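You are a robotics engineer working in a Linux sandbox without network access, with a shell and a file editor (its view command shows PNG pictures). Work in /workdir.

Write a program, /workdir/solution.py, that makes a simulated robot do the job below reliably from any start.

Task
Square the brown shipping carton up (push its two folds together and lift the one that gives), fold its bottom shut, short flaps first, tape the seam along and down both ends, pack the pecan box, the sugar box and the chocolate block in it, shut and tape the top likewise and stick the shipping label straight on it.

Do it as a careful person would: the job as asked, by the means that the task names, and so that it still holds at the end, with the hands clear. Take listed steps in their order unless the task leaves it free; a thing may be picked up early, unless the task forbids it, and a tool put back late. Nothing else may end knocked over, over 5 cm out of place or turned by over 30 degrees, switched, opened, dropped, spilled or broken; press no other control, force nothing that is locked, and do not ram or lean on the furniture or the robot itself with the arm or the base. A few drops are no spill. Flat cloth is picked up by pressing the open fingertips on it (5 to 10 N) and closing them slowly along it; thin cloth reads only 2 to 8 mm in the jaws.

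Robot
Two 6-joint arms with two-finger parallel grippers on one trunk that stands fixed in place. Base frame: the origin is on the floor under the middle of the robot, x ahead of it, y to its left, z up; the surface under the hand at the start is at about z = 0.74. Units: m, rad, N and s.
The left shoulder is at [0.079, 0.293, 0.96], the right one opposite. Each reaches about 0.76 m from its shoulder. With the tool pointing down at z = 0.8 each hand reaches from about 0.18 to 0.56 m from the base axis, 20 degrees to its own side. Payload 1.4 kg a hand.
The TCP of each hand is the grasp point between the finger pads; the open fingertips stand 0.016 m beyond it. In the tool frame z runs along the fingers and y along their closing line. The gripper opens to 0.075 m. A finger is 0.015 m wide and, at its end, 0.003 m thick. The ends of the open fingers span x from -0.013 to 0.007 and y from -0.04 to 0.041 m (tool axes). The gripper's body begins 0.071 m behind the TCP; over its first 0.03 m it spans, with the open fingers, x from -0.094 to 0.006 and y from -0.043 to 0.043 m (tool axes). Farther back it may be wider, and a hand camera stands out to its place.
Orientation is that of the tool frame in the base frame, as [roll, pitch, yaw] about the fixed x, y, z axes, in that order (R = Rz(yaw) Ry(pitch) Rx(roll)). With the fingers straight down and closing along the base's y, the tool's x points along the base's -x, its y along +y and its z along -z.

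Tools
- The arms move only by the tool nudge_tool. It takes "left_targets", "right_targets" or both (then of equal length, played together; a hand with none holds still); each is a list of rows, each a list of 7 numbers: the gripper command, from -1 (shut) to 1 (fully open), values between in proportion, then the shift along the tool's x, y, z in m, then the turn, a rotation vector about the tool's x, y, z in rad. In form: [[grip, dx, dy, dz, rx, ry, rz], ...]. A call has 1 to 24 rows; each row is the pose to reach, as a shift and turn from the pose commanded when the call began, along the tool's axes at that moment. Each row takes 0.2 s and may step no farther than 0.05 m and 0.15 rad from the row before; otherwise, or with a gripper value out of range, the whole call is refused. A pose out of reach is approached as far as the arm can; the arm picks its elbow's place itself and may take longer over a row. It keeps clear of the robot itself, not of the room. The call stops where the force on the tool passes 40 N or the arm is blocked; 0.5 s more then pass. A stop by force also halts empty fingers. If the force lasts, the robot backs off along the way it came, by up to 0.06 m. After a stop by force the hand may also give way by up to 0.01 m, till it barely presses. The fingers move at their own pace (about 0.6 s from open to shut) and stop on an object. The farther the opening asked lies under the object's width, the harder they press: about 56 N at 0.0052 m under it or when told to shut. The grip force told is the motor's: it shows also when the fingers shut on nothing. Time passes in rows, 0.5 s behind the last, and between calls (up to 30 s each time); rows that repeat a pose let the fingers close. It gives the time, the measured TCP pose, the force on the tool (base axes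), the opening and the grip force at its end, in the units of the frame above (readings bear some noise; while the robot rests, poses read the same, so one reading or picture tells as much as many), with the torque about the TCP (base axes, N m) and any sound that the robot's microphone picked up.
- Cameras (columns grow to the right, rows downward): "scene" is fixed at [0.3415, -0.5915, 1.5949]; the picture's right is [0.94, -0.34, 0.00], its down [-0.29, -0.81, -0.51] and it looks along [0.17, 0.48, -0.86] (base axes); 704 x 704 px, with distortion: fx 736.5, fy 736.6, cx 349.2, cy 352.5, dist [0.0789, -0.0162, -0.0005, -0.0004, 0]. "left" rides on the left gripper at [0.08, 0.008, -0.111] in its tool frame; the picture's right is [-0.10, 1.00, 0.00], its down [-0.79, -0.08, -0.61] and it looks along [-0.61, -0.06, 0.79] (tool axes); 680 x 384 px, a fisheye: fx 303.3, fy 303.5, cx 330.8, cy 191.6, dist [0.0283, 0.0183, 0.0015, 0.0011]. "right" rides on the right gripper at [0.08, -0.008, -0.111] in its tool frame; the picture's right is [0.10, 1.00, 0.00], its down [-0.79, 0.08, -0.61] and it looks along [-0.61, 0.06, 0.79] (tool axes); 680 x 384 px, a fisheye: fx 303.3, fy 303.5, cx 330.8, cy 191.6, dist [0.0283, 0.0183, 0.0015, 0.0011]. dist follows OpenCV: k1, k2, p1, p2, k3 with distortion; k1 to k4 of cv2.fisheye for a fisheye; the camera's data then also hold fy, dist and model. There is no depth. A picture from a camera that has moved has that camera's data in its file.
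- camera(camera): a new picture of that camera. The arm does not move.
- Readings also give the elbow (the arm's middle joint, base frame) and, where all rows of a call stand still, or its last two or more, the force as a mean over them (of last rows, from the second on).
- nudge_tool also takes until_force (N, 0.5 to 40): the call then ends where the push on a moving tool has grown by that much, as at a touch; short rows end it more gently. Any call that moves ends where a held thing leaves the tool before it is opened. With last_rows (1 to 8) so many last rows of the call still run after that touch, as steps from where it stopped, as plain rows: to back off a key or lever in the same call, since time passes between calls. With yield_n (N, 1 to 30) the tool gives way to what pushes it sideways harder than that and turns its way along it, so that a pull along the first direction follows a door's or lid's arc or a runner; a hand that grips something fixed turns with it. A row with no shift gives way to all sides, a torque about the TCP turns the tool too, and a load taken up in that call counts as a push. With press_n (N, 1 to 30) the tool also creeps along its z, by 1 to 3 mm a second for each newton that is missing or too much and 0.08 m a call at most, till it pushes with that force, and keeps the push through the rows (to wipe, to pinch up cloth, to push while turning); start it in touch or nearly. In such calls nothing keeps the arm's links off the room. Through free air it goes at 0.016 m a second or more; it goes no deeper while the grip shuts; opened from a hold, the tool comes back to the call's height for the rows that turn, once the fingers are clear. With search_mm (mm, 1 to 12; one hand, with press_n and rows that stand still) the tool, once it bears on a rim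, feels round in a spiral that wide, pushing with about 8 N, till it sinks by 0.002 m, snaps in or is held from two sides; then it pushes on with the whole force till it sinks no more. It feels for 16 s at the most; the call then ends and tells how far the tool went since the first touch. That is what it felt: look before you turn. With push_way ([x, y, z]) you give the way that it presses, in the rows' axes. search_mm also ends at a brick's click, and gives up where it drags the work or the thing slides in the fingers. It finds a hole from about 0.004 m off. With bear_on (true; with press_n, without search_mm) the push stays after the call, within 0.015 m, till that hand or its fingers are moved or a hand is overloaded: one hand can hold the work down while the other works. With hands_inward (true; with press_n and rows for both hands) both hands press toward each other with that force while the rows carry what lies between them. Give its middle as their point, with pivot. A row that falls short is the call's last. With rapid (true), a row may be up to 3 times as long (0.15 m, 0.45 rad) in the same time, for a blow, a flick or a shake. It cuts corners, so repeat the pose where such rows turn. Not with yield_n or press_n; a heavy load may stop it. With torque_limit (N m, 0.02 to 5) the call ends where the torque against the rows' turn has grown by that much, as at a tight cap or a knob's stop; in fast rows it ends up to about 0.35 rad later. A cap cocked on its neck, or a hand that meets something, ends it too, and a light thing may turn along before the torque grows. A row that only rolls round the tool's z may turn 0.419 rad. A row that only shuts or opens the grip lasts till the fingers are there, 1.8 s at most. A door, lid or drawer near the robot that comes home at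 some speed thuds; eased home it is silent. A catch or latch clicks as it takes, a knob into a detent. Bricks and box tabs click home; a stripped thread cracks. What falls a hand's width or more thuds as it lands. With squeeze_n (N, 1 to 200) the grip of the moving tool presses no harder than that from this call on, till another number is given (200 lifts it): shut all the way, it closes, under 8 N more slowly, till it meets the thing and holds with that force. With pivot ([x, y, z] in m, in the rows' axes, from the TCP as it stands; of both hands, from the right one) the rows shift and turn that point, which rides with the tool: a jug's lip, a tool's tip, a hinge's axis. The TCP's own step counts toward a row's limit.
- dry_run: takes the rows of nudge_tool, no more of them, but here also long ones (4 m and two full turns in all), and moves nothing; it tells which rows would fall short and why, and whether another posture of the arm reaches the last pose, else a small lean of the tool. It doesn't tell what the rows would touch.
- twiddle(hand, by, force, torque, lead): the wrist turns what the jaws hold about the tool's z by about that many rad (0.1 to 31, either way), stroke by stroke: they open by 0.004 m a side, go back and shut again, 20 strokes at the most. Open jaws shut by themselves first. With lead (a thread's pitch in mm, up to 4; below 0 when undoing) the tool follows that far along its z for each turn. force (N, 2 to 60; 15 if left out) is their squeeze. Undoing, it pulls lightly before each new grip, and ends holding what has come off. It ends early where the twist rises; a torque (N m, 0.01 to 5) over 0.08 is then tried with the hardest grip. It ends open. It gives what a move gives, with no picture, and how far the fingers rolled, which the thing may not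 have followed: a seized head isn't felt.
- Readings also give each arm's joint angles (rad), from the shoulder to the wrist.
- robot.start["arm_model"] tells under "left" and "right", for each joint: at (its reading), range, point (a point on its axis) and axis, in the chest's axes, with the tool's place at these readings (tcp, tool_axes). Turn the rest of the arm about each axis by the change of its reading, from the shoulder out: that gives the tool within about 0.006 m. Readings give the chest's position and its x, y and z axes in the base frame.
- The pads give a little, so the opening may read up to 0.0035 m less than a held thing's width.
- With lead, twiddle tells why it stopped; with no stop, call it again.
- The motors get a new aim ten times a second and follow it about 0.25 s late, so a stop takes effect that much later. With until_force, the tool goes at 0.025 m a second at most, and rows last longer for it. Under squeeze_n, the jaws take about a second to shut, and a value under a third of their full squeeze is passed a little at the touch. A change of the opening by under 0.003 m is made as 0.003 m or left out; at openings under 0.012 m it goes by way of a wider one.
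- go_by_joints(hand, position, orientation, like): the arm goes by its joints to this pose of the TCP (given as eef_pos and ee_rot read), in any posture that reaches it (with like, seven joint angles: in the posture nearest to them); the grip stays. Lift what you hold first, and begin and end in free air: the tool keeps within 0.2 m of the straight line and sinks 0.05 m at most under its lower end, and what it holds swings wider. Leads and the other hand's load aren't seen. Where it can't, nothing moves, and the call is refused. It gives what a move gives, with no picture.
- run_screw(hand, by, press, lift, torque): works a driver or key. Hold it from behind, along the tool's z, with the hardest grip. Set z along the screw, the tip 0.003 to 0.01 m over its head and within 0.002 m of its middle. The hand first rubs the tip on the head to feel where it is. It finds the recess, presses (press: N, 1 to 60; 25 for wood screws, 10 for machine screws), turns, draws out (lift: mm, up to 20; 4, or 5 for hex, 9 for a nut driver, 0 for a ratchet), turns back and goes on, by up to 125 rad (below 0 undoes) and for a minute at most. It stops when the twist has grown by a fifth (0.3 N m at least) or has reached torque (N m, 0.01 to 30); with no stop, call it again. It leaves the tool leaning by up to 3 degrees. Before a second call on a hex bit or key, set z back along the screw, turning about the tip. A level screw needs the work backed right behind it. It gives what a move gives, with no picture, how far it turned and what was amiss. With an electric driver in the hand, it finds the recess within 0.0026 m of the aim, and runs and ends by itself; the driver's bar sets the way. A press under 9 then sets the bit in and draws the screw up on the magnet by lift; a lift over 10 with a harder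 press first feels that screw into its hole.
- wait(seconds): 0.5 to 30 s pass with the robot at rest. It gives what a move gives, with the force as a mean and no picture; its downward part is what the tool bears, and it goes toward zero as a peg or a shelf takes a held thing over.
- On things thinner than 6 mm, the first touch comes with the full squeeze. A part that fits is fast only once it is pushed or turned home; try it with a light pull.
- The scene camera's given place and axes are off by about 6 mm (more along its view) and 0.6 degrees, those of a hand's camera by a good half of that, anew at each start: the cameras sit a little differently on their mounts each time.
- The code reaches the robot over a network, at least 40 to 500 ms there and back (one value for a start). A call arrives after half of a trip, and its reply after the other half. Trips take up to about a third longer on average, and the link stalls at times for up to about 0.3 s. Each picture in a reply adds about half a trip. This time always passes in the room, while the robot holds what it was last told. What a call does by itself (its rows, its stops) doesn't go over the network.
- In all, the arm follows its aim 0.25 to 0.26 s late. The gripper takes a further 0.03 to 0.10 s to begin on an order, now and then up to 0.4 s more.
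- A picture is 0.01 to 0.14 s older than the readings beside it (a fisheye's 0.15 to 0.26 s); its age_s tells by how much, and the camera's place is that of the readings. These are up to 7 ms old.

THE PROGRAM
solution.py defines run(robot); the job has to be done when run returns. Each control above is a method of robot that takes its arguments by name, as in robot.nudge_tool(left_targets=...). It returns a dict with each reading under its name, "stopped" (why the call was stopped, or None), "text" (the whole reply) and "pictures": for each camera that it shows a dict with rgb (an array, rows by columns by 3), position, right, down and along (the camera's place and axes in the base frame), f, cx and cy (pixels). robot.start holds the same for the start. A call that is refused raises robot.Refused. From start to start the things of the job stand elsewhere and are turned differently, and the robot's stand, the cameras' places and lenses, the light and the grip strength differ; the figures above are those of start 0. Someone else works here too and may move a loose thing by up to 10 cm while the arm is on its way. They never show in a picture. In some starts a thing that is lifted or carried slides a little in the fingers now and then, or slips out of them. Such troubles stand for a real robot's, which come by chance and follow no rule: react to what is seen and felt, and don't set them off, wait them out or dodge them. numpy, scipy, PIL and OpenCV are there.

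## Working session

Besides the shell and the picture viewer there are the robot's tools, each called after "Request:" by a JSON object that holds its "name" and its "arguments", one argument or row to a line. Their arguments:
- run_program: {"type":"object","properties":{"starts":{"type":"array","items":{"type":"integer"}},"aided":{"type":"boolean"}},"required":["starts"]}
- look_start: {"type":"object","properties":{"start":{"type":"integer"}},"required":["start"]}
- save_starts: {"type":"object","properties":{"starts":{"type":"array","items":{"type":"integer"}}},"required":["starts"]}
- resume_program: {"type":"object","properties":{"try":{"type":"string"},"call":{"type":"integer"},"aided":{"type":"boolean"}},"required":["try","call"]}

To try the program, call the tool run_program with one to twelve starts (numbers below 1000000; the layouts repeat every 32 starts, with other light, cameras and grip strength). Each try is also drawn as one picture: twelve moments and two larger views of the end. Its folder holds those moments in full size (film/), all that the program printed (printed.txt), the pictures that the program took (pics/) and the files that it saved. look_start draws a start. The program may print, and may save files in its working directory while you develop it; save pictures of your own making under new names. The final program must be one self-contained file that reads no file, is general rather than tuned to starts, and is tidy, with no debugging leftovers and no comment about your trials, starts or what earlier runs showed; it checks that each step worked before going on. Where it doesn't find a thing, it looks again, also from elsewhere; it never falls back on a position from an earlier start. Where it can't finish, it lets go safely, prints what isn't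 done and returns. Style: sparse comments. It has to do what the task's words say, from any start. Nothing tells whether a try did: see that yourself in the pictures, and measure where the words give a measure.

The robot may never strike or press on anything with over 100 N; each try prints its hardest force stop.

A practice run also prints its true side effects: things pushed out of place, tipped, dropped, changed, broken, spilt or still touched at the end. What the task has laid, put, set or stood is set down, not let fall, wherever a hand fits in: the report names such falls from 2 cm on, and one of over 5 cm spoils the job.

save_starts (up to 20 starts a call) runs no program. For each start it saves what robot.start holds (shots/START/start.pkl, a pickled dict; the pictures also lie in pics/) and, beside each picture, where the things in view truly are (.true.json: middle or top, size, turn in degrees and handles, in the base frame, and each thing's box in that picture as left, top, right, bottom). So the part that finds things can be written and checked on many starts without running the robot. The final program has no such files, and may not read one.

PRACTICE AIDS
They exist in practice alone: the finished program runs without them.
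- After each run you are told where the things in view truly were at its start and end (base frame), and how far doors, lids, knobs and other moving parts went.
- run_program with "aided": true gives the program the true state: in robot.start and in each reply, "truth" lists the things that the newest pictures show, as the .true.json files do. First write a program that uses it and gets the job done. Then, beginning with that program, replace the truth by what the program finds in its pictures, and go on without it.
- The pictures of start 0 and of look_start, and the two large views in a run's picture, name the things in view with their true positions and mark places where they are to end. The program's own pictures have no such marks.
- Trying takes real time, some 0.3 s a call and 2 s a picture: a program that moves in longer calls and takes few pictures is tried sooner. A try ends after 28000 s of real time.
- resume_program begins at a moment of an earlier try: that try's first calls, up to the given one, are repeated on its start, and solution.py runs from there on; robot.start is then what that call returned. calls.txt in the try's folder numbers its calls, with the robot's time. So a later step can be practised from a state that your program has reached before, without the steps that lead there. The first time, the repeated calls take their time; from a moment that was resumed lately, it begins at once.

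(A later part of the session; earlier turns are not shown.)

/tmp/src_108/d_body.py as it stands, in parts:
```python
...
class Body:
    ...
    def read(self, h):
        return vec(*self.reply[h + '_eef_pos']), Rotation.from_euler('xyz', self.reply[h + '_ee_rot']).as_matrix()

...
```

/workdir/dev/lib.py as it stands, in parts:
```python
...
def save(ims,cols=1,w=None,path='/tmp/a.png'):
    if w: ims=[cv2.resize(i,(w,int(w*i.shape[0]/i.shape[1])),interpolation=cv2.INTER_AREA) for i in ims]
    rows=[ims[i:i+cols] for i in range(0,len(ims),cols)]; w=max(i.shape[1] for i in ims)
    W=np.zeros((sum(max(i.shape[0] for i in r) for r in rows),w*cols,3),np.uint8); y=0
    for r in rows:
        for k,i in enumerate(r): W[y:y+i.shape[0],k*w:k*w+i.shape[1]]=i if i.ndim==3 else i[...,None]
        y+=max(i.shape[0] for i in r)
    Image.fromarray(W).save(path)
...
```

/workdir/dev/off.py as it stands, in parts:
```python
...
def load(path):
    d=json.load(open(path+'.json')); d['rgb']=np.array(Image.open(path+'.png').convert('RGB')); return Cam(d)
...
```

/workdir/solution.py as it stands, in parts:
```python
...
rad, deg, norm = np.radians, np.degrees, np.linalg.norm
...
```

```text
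truly, parts that move: brown shipping carton back bottom flap turns from 90 (shut) to 0 (open) degrees: 0 at the start, -19.5 to 90.3 on the way, 90 at the end; brown shipping carton front bottom flap turns from 90 (shut) to 0 (open) degrees: 0 at the start, -0.3 to 90.3 on the way, 90 at the end; brown shipping carton back wall turns from 90 (shut) to 0 (open) degrees: 178 at the start, 45 to 178 on the way, 92.4 at the end; brown shipping carton left bottom flap turns from 90 (shut) to 0 (open) degrees: 0 at the start, -0.1 to 146.8 on the way, 89.7 at the end; brown shipping carton left wall turns from 90 (shut) to 0 (open) degrees: 2 at the start, 2 to 135 on the way, 87.6 at the end; brown shipping carton back top flap turns from 90 (shut) to 0 (open) degrees: 0 at the start, -0.7 to 90.3 on the way, 90 at the end; brown shipping carton left top flap turns from 90 (shut) to 0 (open) degrees: 0 at the start, -1.2 to 145.7 on the way, 89.8 at the end; brown shipping carton front top flap turns from 90 (shut) to 0 (open) degrees: 0 at the start, -3.1 to 90.3 on the way, 90.1 at the end
a fingertip has slid off its fold
square the carton up: the carton is not square

start 156: the program ran to its end; ended at 1001 s after 598 calls; force stops 0; side effects: none; picture: runs/108_start156/film.png
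truly, at the start (base frame, m): brown shipping carton middle [0.398, 0.041, 0.742], turned -94.0 degrees; pecan box middle [0.465, 0.256, 0.762], turned 95.0 degrees; brown shipping carton inside top [0.349, 0.044, 0.823], turned -94.0 degrees; sugar box middle [0.316, -0.302, 0.762], turned 84.0 degrees; chocolate block middle [0.345, 0.356, 0.753], turned -94.0 degrees; shipping label middle [0.582, 0.256, 0.815], turned -94.0 degrees; brown shipping carton left bottom flap middle [0.308, 0.077, 0.748], turned to 0.0 degrees (shut 90.0, open 0.0); brown shipping carton left wall middle [0.4, 0.071, 0.748], turned to 2.0 degrees (shut 90.0, open 0.0); brown shipping carton front bottom flap middle [0.302, 0.047, 0.742], turned to 0.0 degrees (shut 90.0, open 0.0); brown shipping carton left top flap middle [0.493, 0.065, 0.748], turned to 0.0 degrees (shut 90.0, open 0.0); brown shipping carton front top flap middle [0.494, 0.035, 0.742], turned to 0.0 degrees (shut 90.0, open 0.0); label feeder middle [0.608, 0.254, 0.777], turned -94.0 degrees; red tape gun middle [0.537, -0.352, 0.769], turned -14.0 degrees; brown shipping carton right bottom flap middle [0.294, -0.142, 0.745], turned to -0.0 degrees (shut 90.0, open 0.0); brown shipping carton right wall middle [0.386, -0.149, 0.745], turned to 2.0 degrees (shut 90.0, open 0.0); brown shipping carton back bottom flap middle [0.292, -0.112, 0.751], turned to 0.0 degrees (shut 90.0, open 0.0)
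truly, at the end (base frame, m): brown shipping carton middle [0.418, -0.062, 0.797], turned 158.0 degrees; shipping label middle [0.435, -0.021, 0.855], turned -112.0 degrees; red tape gun middle [0.543, -0.351, 0.769], turned -14.0 degrees; brown shipping carton right top flap middle [0.384, 0.04, 0.849], turned to 89.8 degrees (shut 90.0, open 0.0); brown shipping carton right wall middle [0.347, 0.056, 0.797], turned to 90.6 degrees (shut 90.0, open 0.0); brown shipping carton back top flap middle [0.467, 0.051, 0.853], turned to 90.0 degrees (shut 90.0, open 0.0); brown shipping carton back wall middle [0.482, 0.089, 0.797], turned to 89.4 degrees (shut 90.0, open 0.0); brown shipping carton front top flap middle [0.434, -0.024, 0.853], turned to 90.0 degrees (shut 90.0, open 0.0); brown shipping carton back bottom flap middle [0.467, 0.051, 0.742], turned to 90.0 degrees (shut 90.0, open 0.0); label feeder middle [0.608, 0.254, 0.777], turned -94.0 degrees; brown shipping carton left wall middle [0.554, -0.029, 0.797], turned to 90.6 degrees (shut 90.0, open 0.0)
truly, parts that move: brown shipping carton left bottom flap turns from 90 (shut) to 0 (open) degrees: 0 at the start, 0 to 150.3 on the way, 89.7 at the end; brown shipping carton left wall turns from 90 (shut) to 0 (open) degrees: 2 at the start, 2 to 135 on the way, 90.6 at the end; brown shipping carton front bottom flap turns from 90 (shut) to 0 (open) degrees: 0 at the start, -0.8 to 90.3 on the way, 90 at the end; brown shipping carton left top flap turns from 90 (shut) to 0 (open) degrees: 0 at the start, -1.4 to 133.9 on the way, 89.8 at the end; brown shipping carton front top flap turns from 90 (shut) to 0 (open) degrees: 0 at the start, -3.3 to 90.3 on the way, 90 at the end; brown shipping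 carton right bottom flap turns from 90 (shut) to 0 (open) degrees: -0 at the start, -0 to 143.8 on the way, 89.7 at the end; brown shipping carton right wall turns from 90 (shut) to 0 (open) degrees: 2 at the start, 2 to 135 on the way, 90.6 at the end; brown shipping carton back bottom flap turns from 90 (shut) to 0 (open) degrees: 0 at the start, -19.4 to 90.3 on the way, 90 at the end

start 157: the program ran to its end; ended at 1035 s after 624 calls; force stops 0; side effects: none; picture: runs/108_start157/film.png
truly, at the start (base frame, m): brown shipping carton middle [0.475, 0.0, 0.742], turned -90.0 degrees; pecan box middle [0.455, 0.269, 0.762], turned 60.0 degrees; brown shipping carton inside top [0.425, 0.0, 0.823], turned -90.0 degrees; sugar box middle [0.365, -0.35, 0.762], turned -92.0 degrees; chocolate block middle [0.335, 0.225, 0.753], turned -163.0 degrees; shipping label middle [0.568, 0.21, 0.815], turned -90.0 degrees; brown shipping carton back bottom flap middle [0.379, -0.16, 0.751], turned to 0.0 degrees (shut 90.0, open 0.0); brown shipping carton front bottom flap middle [0.379, 0.0, 0.742], turned to 0.0 degrees (shut 90.0, open 0.0); brown shipping carton back wall middle [0.475, -0.16, 0.751], turned to 178.0 degrees (shut 90.0, open 0.0); brown shipping carton left bottom flap middle [0.383, 0.03, 0.748], turned to 0.0 degrees (shut 90.0, open 0.0); brown shipping carton left wall middle [0.475, 0.03, 0.748], turned to 2.0 degrees (shut 90.0, open 0.0); brown shipping carton back top flap middle [0.571, -0.16, 0.751], turned to 0.0 degrees (shut 90.0, open 0.0); label feeder middle [0.594, 0.21, 0.777], turned -90.0 degrees; brown shipping carton front top flap middle [0.571, 0.0, 0.742], turned to 0.0 degrees (shut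 90.0, open 0.0); brown shipping carton left top flap middle [0.567, 0.03, 0.748], turned to 0.0 degrees (shut 90.0, open 0.0); red tape gun middle [0.539, -0.416, 0.769], turned 10.0 degrees
truly, at the end (base frame, m): brown shipping carton middle [0.412, -0.078, 0.797], turned 153.0 degrees; pecan box middle [0.462, 0.044, 0.77], turned -29.0 degrees; shipping label middle [0.431, -0.036, 0.855], turned -117.0 degrees; red tape gun middle [0.538, -0.413, 0.769], turned 11.0 degrees; brown shipping carton right top flap middle [0.383, 0.03, 0.849], turned to 89.8 degrees (shut 90.0, open 0.0); brown shipping carton right wall middle [0.346, 0.047, 0.797], turned to 87.6 degrees (shut 90.0, open 0.0); brown shipping carton back top flap middle [0.462, 0.035, 0.853], turned to 90.0 degrees (shut 90.0, open 0.0); brown shipping carton back wall middle [0.48, 0.071, 0.797], turned to 92.4 degrees (shut 90.0, open 0.0); brown shipping carton front top flap middle [0.43, -0.042, 0.853], turned to 90.0 degrees (shut 90.0, open 0.0); brown shipping carton right bottom flap middle [0.383, 0.03, 0.745], turned to 89.7 degrees (shut 90.0, open 0.0); brown shipping carton back bottom flap middle [0.462, 0.035, 0.742], turned to 90.0 degrees (shut 90.0, open 0.0); label feeder middle [0.594, 0.21, 0.777], turned -90.0 degrees; brown shipping carton left wall middle [0.546, -0.054, 0.797], turned to 87.6 degrees (shut 90.0, open 0.0)
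truly, parts that move: brown shipping carton back bottom flap turns from 90 (shut) to 0 (open) degrees: 0 at the start, -17.8 to 90.3 on the way, 90 at the end; brown shipping carton front bottom flap turns from 90 (shut) to 0 (open) degrees: 0 at the start, -0.5 to 90.4 on the way, 90 at the end; brown shipping carton back wall turns from 90 (shut) to 0 (open) degrees: 178 at the start, 45 to 178 on the way, 92.4 at the end; brown shipping carton left bottom flap turns from 90 (shut) to 0 (open) degrees: 0 at the start, 0 to 147.6 on the way, 89.7 at the end; brown shipping carton left wall turns from 90 (shut) to 0 (open) degrees: 2 at the start, 2 to 135 on the way, 87.6 at the end; brown shipping carton back top flap turns from 90 (shut) to 0 (open) degrees: 0 at the start, -0.4 to 90.3 on the way, 90 at the end; brown shipping carton front top flap turns from 90 (shut) to 0 (open) degrees: 0 at the start, -3.1 to 90.3 on the way, 90 at the end; brown shipping carton left top flap turns from 90 (shut) to 0 (open) degrees: 0 at the start, -1.5 to 144.5 on the way, 89.8 at the end

start 159: the program ran to its end; ended at 1196 s after 661 calls; force stops 0; side effects: none; picture: runs/108_start159/film.png
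truly, at the start (base frame, m): brown shipping carton middle [0.457, 0.024, 0.742], turned -95.0 degrees; pecan box middle [0.424, 0.278, 0.762], turned -86.0 degrees; brown shipping carton inside top [0.408, 0.028, 0.823], turned -95.0 degrees; sugar box middle [0.324, -0.312, 0.762], turned -98.0 degrees; chocolate block middle [0.318, 0.23, 0.753], turned 58.0 degrees; shipping label middle [0.562, 0.289, 0.815], turned -88.0 degrees; brown shipping carton back bottom flap middle [0.348, -0.127, 0.751], turned to 0.0 degrees (shut 90.0, open 0.0); brown shipping carton back wall middle [0.444, -0.135, 0.751], turned to 178.0 degrees (shut 90.0, open 0.0); brown shipping carton front bottom flap middle [0.361, 0.032, 0.742], turned to 0.0 degrees (shut 90.0, open 0.0); brown shipping carton left bottom flap middle [0.367, 0.062, 0.748], turned to 0.0 degrees (shut 90.0, open 0.0); brown shipping carton left wall middle [0.459, 0.054, 0.748], turned to 2.0 degrees (shut 90.0, open 0.0); brown shipping carton back top flap middle [0.54, -0.143, 0.751], turned to 0.0 degrees (shut 90.0, open 0.0); brown shipping carton front top flap middle [0.553, 0.016, 0.742], turned to 0.0 degrees (shut 90.0, open 0.0); brown shipping carton left top flap middle [0.552, 0.047, 0.748], turned to 0.0 degrees (shut 90.0, open 0.0); label feeder middle [0.588, 0.29, 0.777], turned -88.0 degrees; red tape gun middle [0.567, -0.392, 0.769], turned 20.0 degrees
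truly, at the end (base frame, m): brown shipping carton middle [0.428, -0.074, 0.797], turned 153.0 degrees; shipping label middle [0.448, -0.034, 0.855], turned -116.0 degrees; brown shipping carton right top flap middle [0.399, 0.034, 0.849], turned to 89.7 degrees (shut 90.0, open 0.0); red tape gun middle [0.573, -0.384, 0.769], turned 22.0 degrees; brown shipping carton right wall middle [0.362, 0.05, 0.797], turned to 87.6 degrees (shut 90.0, open 0.0); brown shipping carton back top flap middle [0.477, 0.039, 0.853], turned to 90.0 degrees (shut 90.0, open 0.0); brown shipping carton back wall middle [0.495, 0.075, 0.797], turned to 92.4 degrees (shut 90.0, open 0.0); brown shipping carton front top flap middle [0.446, -0.038, 0.853], turned to 90.0 degrees (shut 90.0, open 0.0); brown shipping carton back bottom flap middle [0.477, 0.039, 0.742], turned to 90.0 degrees (shut 90.0, open 0.0); label feeder middle [0.588, 0.29, 0.777], turned -88.0 degrees; brown shipping carton left wall middle [0.562, -0.049, 0.797], turned to 87.6 degrees (shut 90.0, open 0.0)
truly, parts that move: brown shipping carton back bottom flap turns from 90 (shut) to 0 (open) degrees: 0 at the start, -13.3 to 90.3 on the way, 90 at the end; brown shipping carton back wall turns from 90 (shut) to 0 (open) degrees: 178 at the start, 45 to 178 on the way, 92.4 at the end; brown shipping carton front bottom flap turns from 90 (shut) to 0 (open) degrees: 0 at the start, -0.4 to 90.4 on the way, 90 at the end; brown shipping carton left bottom flap turns from 90 (shut) to 0 (open) degrees: 0 at the start, 0 to 148.8 on the way, 89.7 at the end; brown shipping carton left wall turns from 90 (shut) to 0 (open) degrees: 2 at the start, 2 to 135 on the way, 87.6 at the end; brown shipping carton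 back top flap turns from 90 (shut) to 0 (open) degrees: 0 at the start, -1.3 to 90.3 on the way, 90 at the end; brown shipping carton front top flap turns from 90 (shut) to 0 (open) degrees: 0 at the start, -2.3 to 90.3 on the way, 90 at the end; brown shipping carton left top flap turns from 90 (shut) to 0 (open) degrees: 0 at the start, -0.9 to 144 on the way, 89.7 at the end
square the carton up: the carton is not square
stopped in row 7 (right hand): the arm was blocked; the commanded pose is now the measured one
row 12 (row 12: joint 4 at its end (1 is at the shoulder); short by 0.009 m and 0.07 rad)
turn the carton over: the carton is not upright
```

```bash
cd /workdir; cmp solution.py /tmp/solution_108.py && echo same; cat > /tmp/chk.py <<'E'
import sys,glob,json,os
from PIL import Image, ImageDraw
import numpy as np, cv2
END={128:(0.441,0.02),144:(0.444,-0.006),135:(0.457,0.017),139:(0.462,-0.011),142:(0.447,-0.003),143:(0.448,-0.005),152:(0.461,-0.002),153:(0.444,-0.019),155:(0.45,0.004),156:(0.45,0.013),157:(0.446,-0.003),159:(0.461,0.0)}
def pics(s): return sorted(glob.glob(f'runs/108_start{s}/pics/*.png'),key=lambda p:int(os.path.basename(p).split('_')[0]))
def crop(f,P,r,size):
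    j=json.load(open(f[:-4]+'.json')); D=np.array(P)-np.array(j['position'])
    x,y,z=D@np.array(j['right']),D@np.array(j['down']),D@np.array(j['along'])
    if 'scene' in f: u,v=j['cx']+j['f']*x/z,j['cy']+j['f']*y/z
    else:
        h=np.hypot(x,y); t=np.arctan2(h,z); u,v=j['cx']+j['f']*t*x/h,j['cy']+j['f']*t*y/h
    w=j['f']*r/np.linalg.norm(D)
    im=Image.open(f).convert('RGB').crop((int(u-w),int(v-w*.8),int(u+w),int(v+w*.8))).resize(size,Image.LANCZOS)
    ImageDraw.Draw(im).text((3,3),f.split('start')[1].replace('/pics/',' '),fill='cyan'); return im
def sheet(tiles,W,path):
    w,h=tiles[0].size; M=Image.new('RGB',(w*W,h*(-(-len(tiles)//W))))
    for i,t in enumerate(tiles): M.paste(t,(w*(i%W),h*(i//W)))
    M.save(path)
if __name__=='__main__':
    A=[];B=[]
    for s,c in END.items():
        F=pics(s); names=[os.path.basename(f) for f in F]
        tri=[i for i in range(len(F)-2) if 'scene' in names[i] and 'left' in names[i+1] and 'right' in names[i+2] and int(names[i+2][:3])-int(names[i][:3])==2]
        i=tri[-1]
        A+=[crop(F[i+1],(*c,0.8),0.17,(300,240)),crop(F[i+2],(*c,0.8),0.17,(300,240))]
        sc=[f for f in F[i+3:] if 'scene' in f]
        def white(f):
            a=np.array(crop(f,(*c,0.83),0.12,(100,80))).astype(int); return ((a[...,0]-a[...,2])>25).mean()
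        A.append(crop(max(sc[2:] or sc,key=white),(*c,0.82),0.17,(300,240)))
    sheet(A,6,'/tmp/chk_a.png')
E
python3 /tmp/chk.py
```

```text
same
```

View /tmp/chk_a.png

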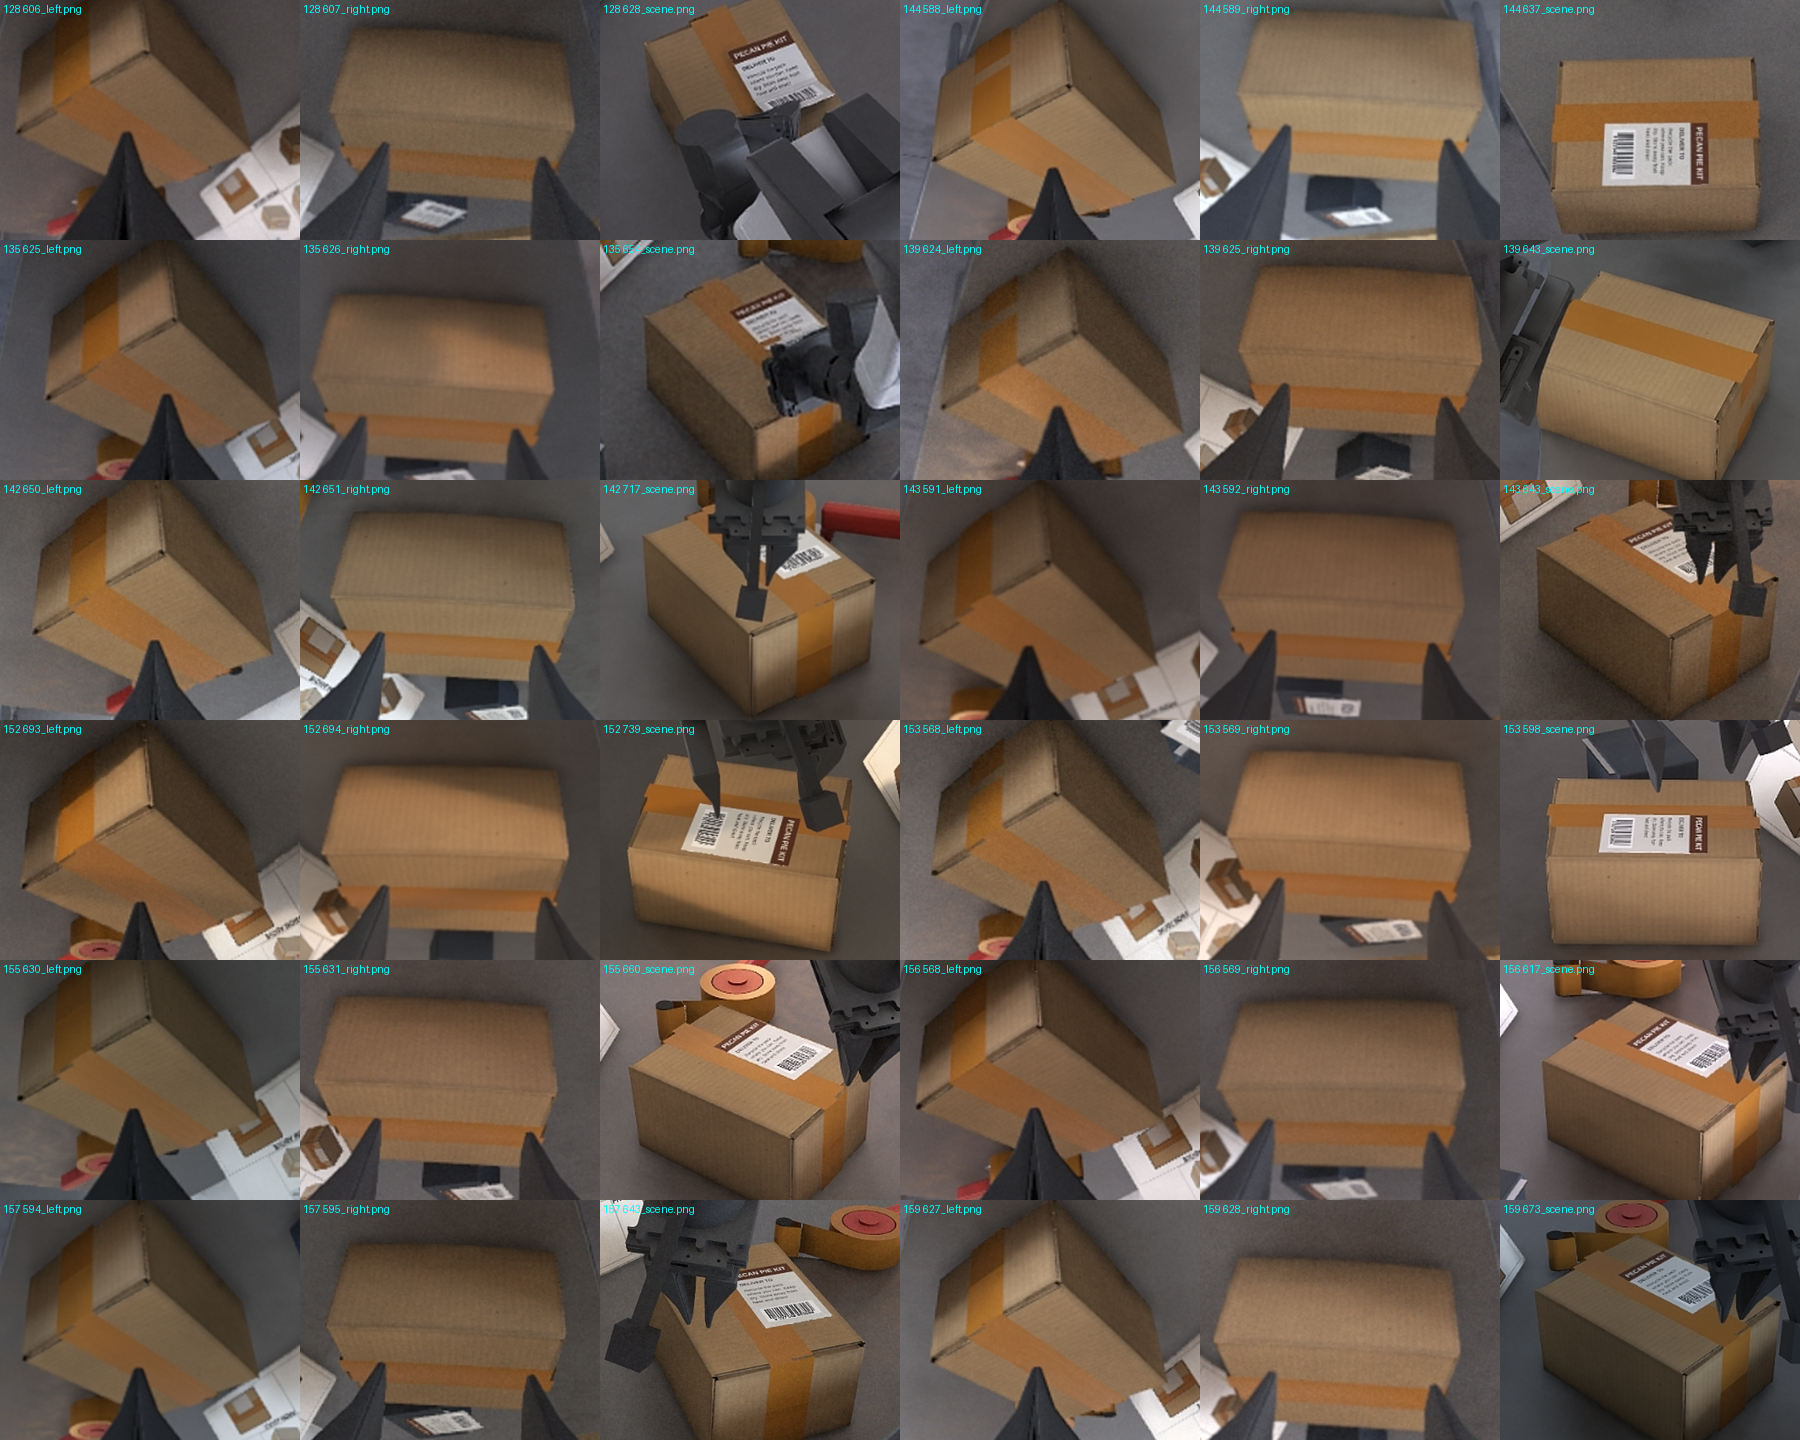

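```bash
cd /workdir; cat > /tmp/chk2.py <<'E'
exec(open('/tmp/chk.py').read().split("if __name__")[0])
A=[]
for s,c in END.items():
    F=pics(s); names=[os.path.basename(f) for f in F]
    tri=[i for i in range(len(F)-2) if 'scene' in names[i] and 'left' in names[i+1] and 'right' in names[i+2] and int(names[i+2][:3])-int(names[i][:3])==2]
    def goods(f):
        a=np.array(crop(f,(0.42,-0.03,0.8),0.1,(60,48))).astype(int); return ((a[...,2]-a[...,0])>35).mean()
    late=[f for i in tri[-12:-5] for f in F[i:i+3]]
    A.append(crop(max(late,key=goods),(0.42,-0.03,0.8),0.17,(300,240)))
    im=Image.open(f'runs/108_start{s}/film.png').convert('RGB')
    A.append(im.crop((120,600,520,920)).resize((300,240),Image.LANCZOS))
    A.append(im.crop((800,620,1280,1000)).resize((300,240),Image.LANCZOS))
sheet(A,6,'/tmp/chk_b.png')
E
python3 /tmp/chk2.py; for s in 128 135 139 142; do echo $s $(grep -c . runs/108_start$s/calls.txt) $(ls runs/108_start$s/film | tr '\n' ' '); done; python3 - <<'E'
from PIL import Image
M=Image.new('RGB',(1920,900))
for i,s in enumerate((128,135,139,142)):
    M.paste(Image.open(f'/workdir/runs/108_start{s}/film.png').convert('RGB').crop((0,0,1280,600)).resize((960,450),Image.LANCZOS),(960*(i%2),450*(i//2)))
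M.save('/tmp/chk_c.png')
E
```

```text
128 639 00_0s.png 01_98s.png 02_193s.png 03_355s.png 04_498s.png 05_601s.png 06_679s.png 07_754s.png 08_842s.png 09_935s.png 10_1026s.png 11_1051s.png
135 663 00_0s.png 01_105s.png 02_256s.png 03_494s.png 04_644s.png 05_763s.png 06_867s.png 07_936s.png 08_1040s.png 09_1189s.png 10_1245s.png 11_1335s.png
139 661 00_0s.png 01_109s.png 02_325s.png 03_529s.png 04_646s.png 05_767s.png 06_860s.png 07_924s.png 08_1000s.png 09_1132s.png 10_1262s.png 11_1289s.png
142 683 00_0s.png 01_149s.png 02_291s.png 03_530s.png 04_621s.png 05_726s.png 06_778s.png 07_863s.png 08_931s.png 09_1076s.png 10_1160s.png 11_1187s.png
```

View /tmp/chk_b.png

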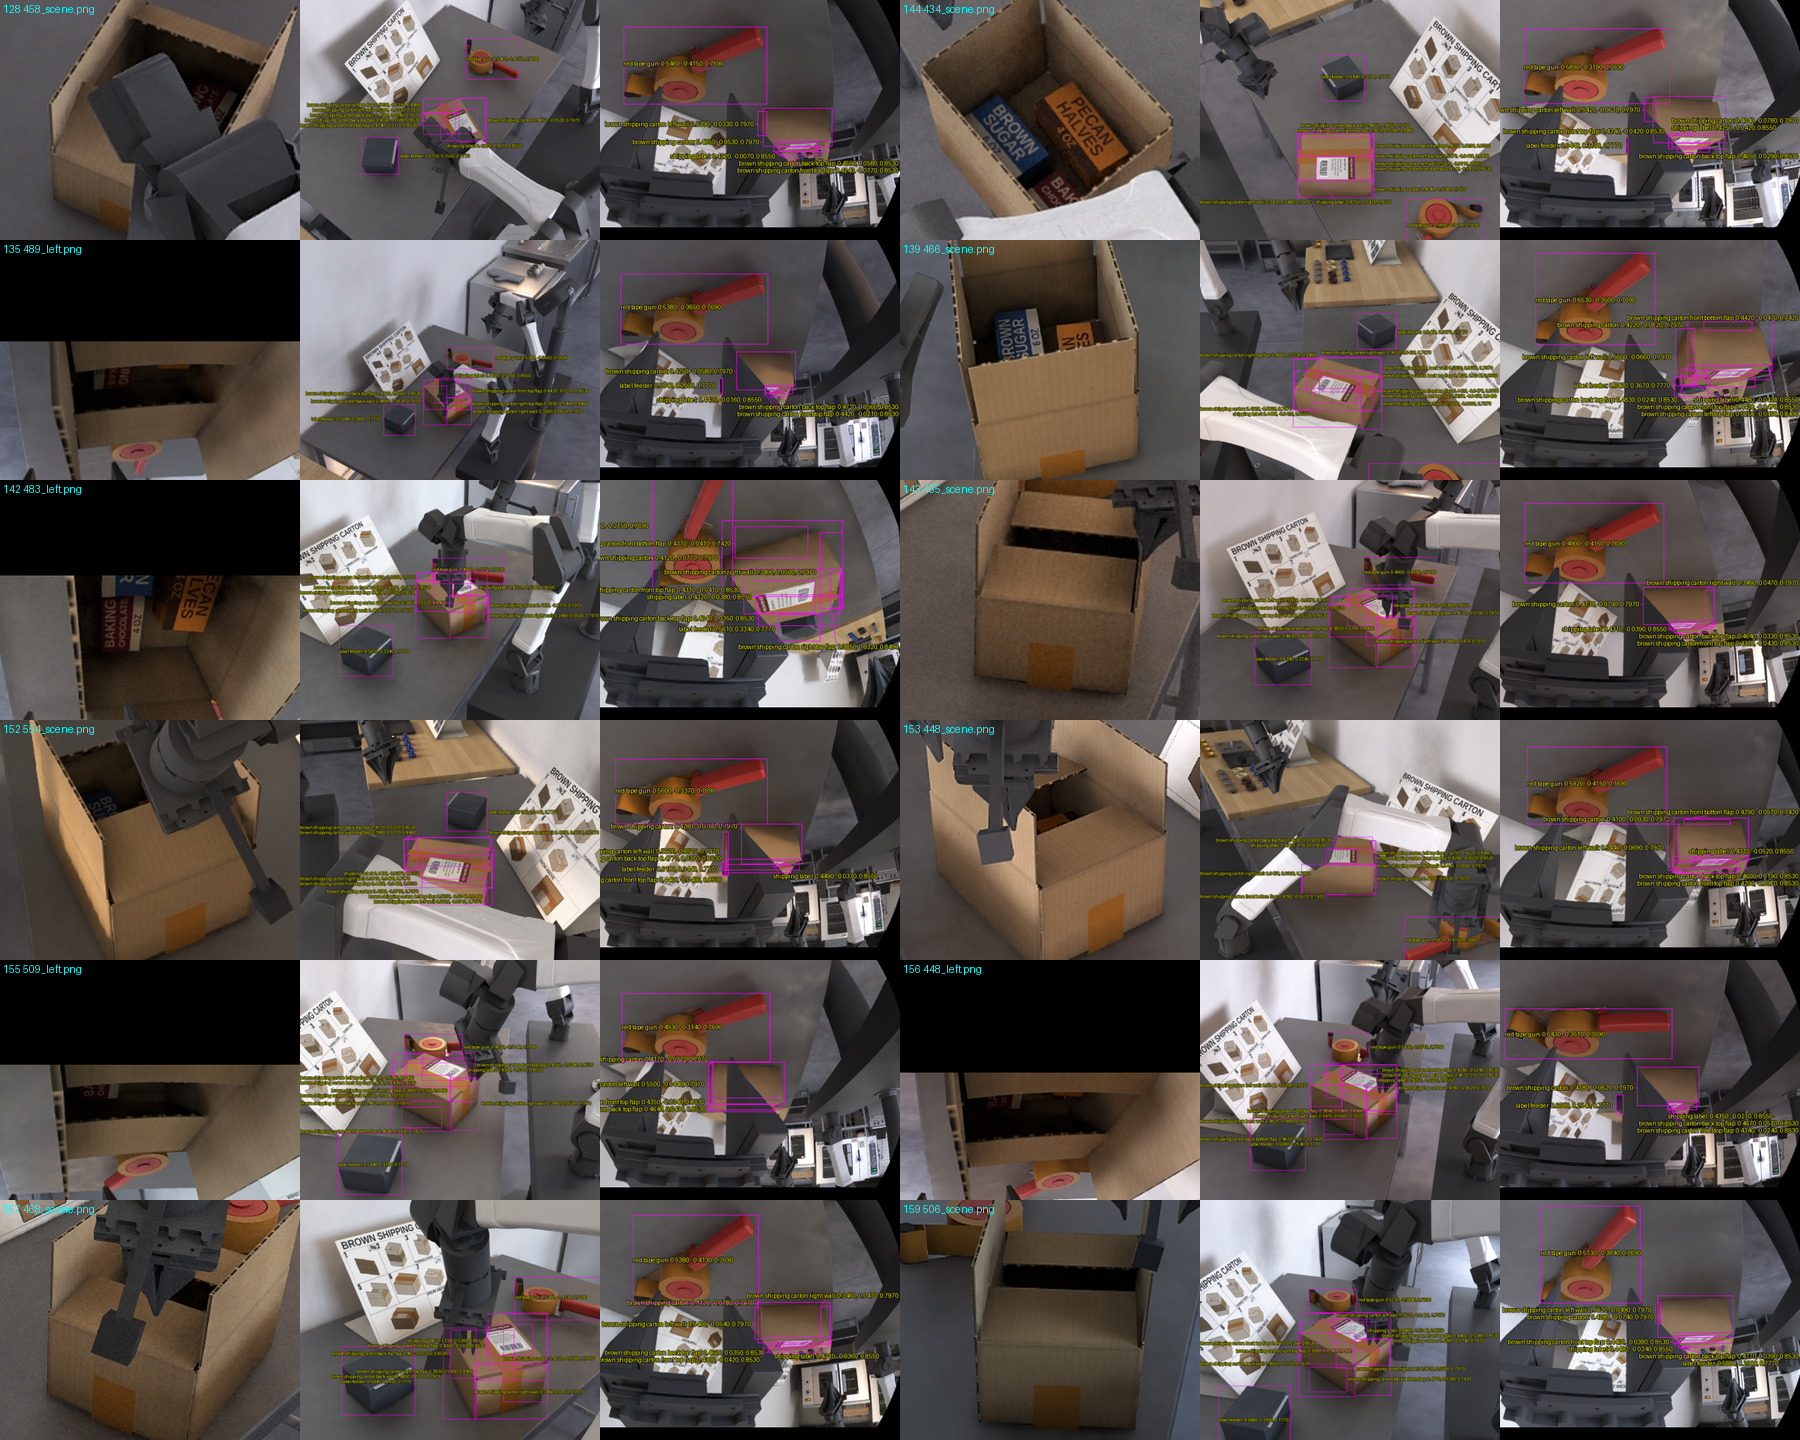

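View /tmp/chk_c.png

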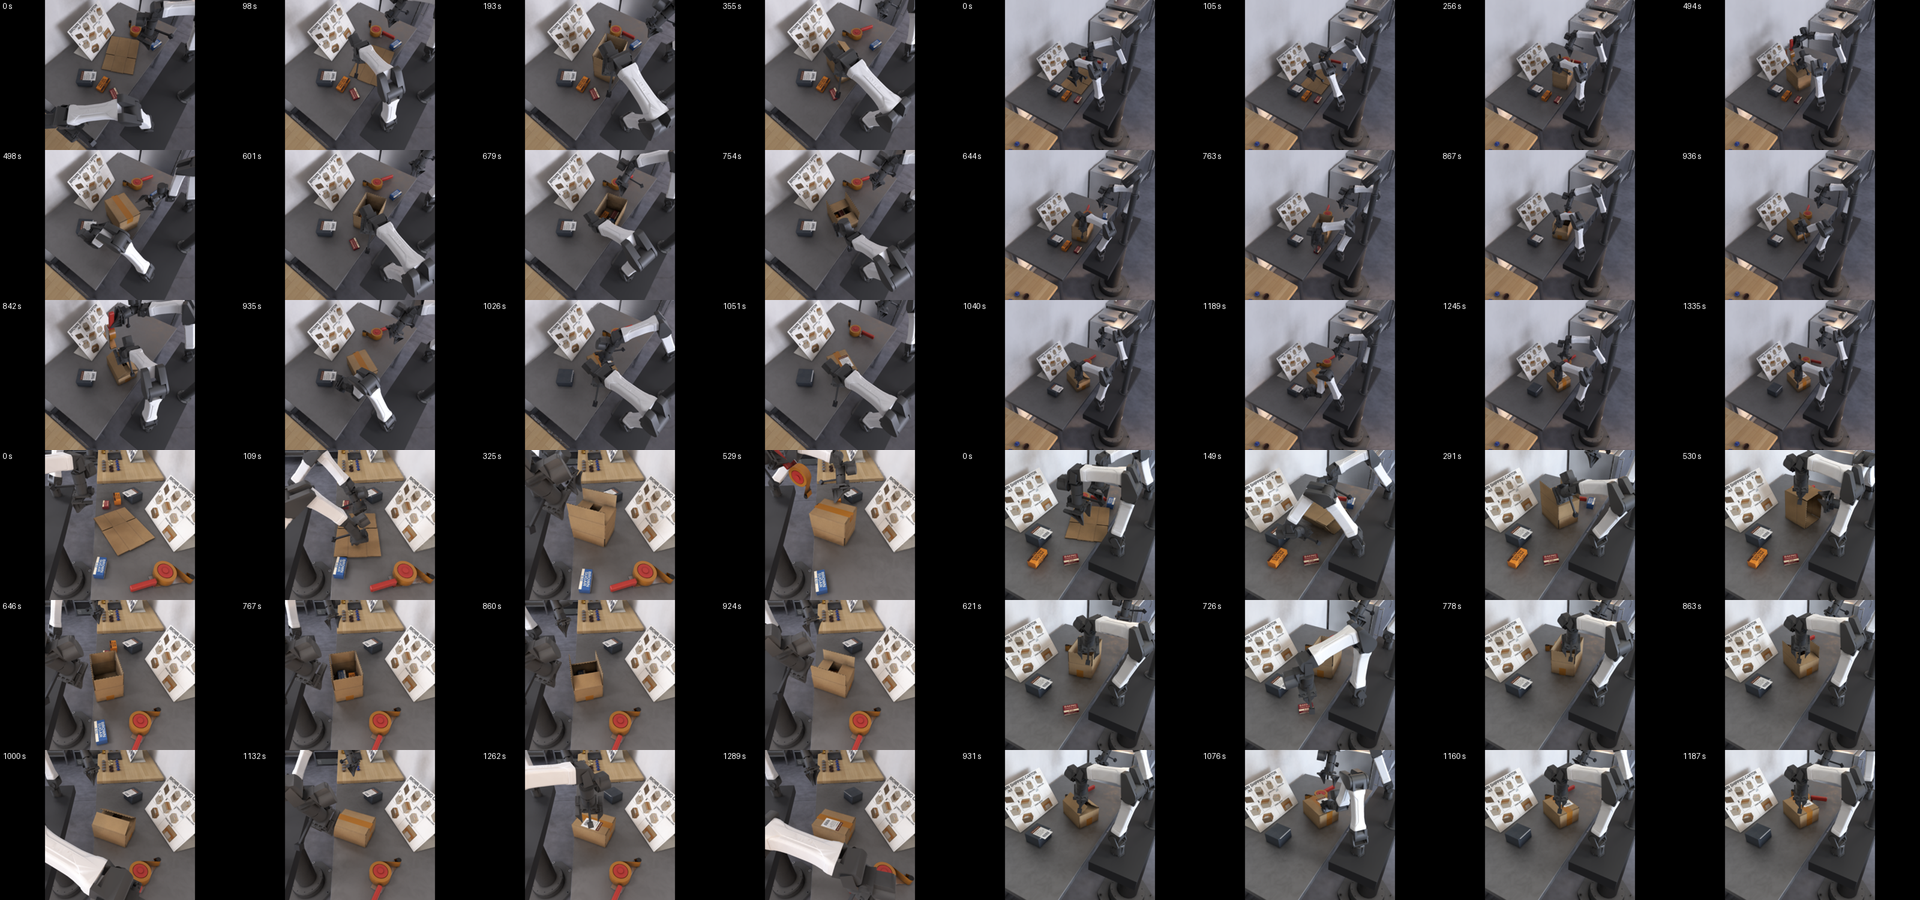

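```bash
cd /workdir; cat > /tmp/chk3.py <<'E'
exec(open('/tmp/chk.py').read().split("if __name__")[0])
F=[f for f in pics(139) if 425<=int(os.path.basename(f)[:3])<=485 and 'right' not in f]
A=[]
for f in F[-20:]:
    im=Image.open(f).convert('RGB')
    im=crop(f,(0.42,0.05,0.8),0.25,(380,300)) if 'scene' in f else im.crop((100,0,580,384)).resize((380,300))
    im=Image.fromarray((255*(np.array(im)/255)**0.65).astype('uint8')); ImageDraw.Draw(im).text((3,14),os.path.basename(f),fill='yellow'); A.append(im)
sheet(A,5,'/tmp/chk_d.png')
E
python3 /tmp/chk3.py
```

```text
(no output)
```

View /tmp/chk_d.png

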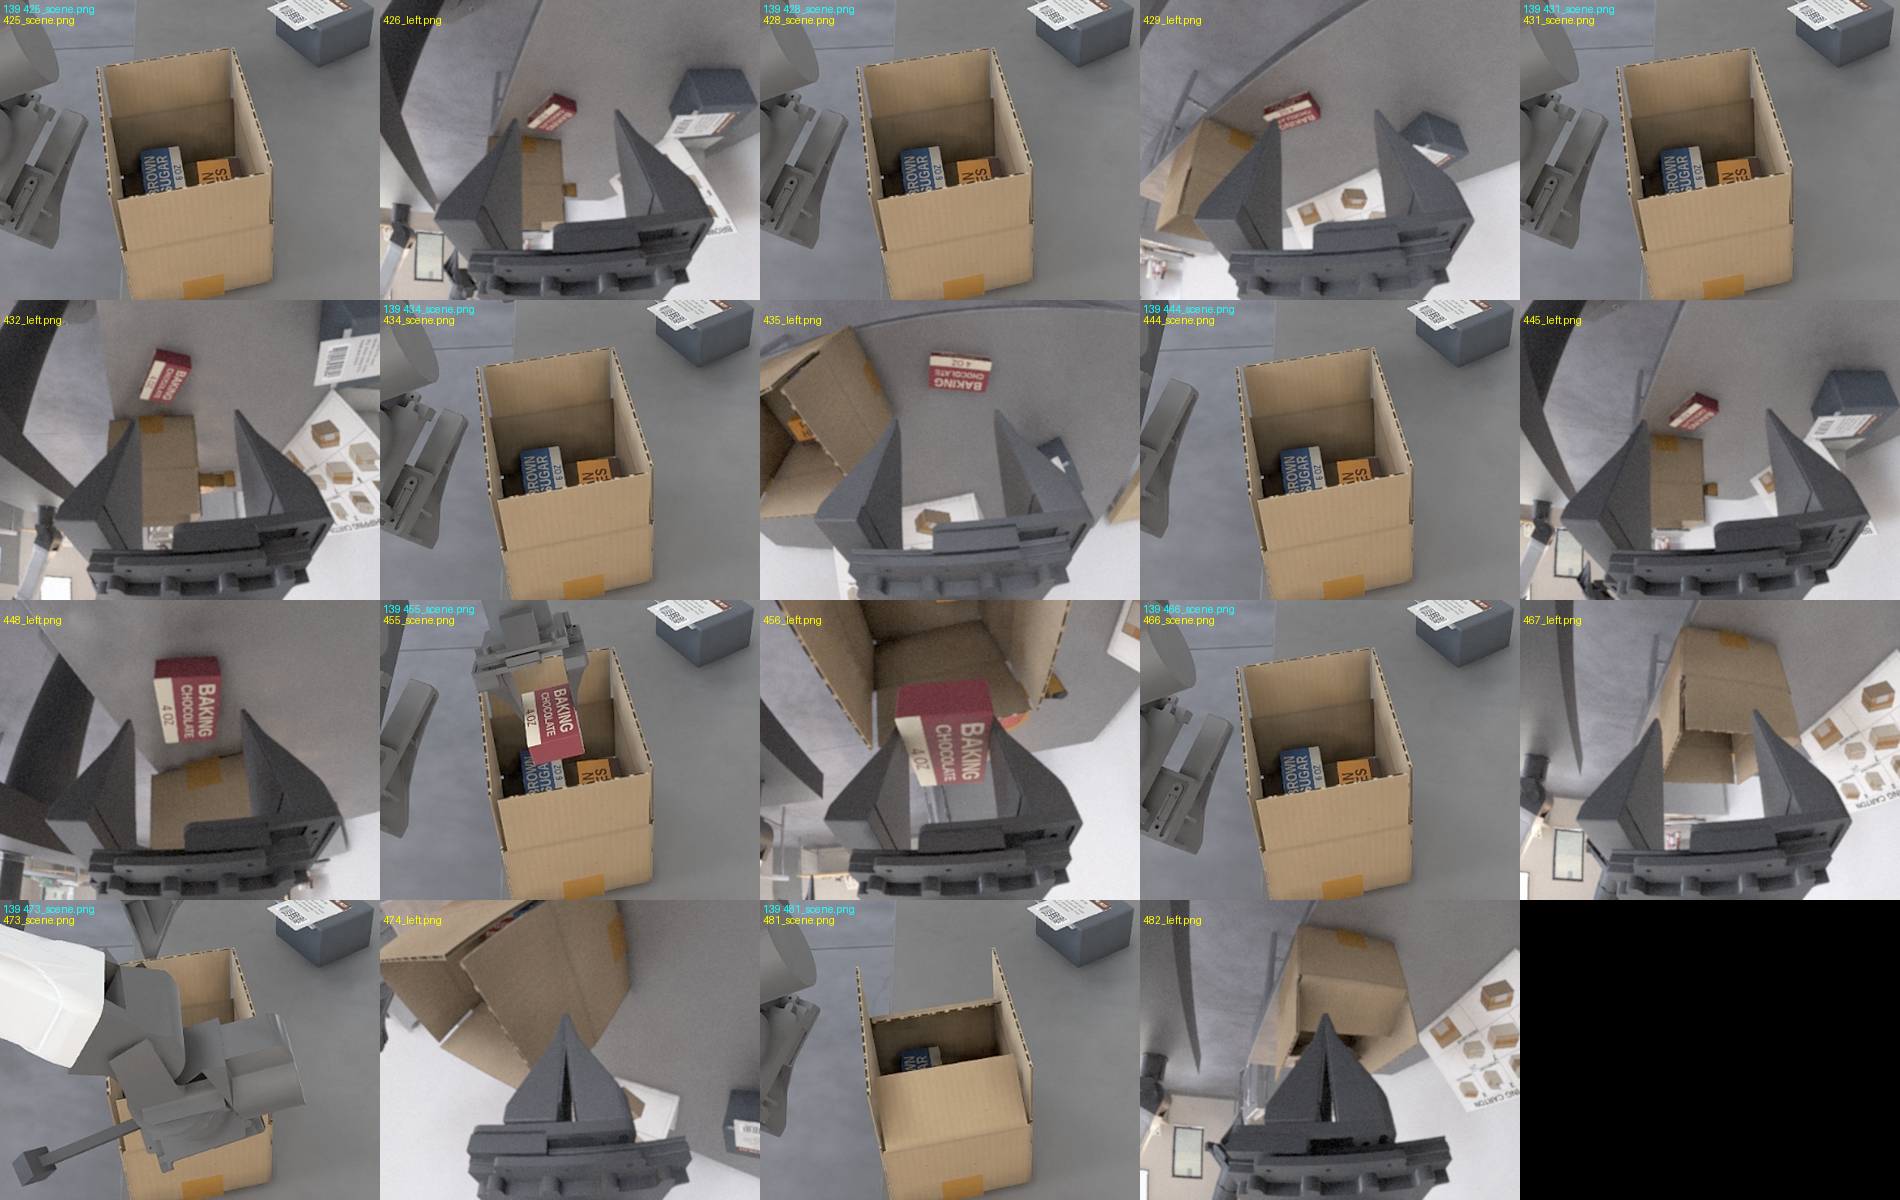

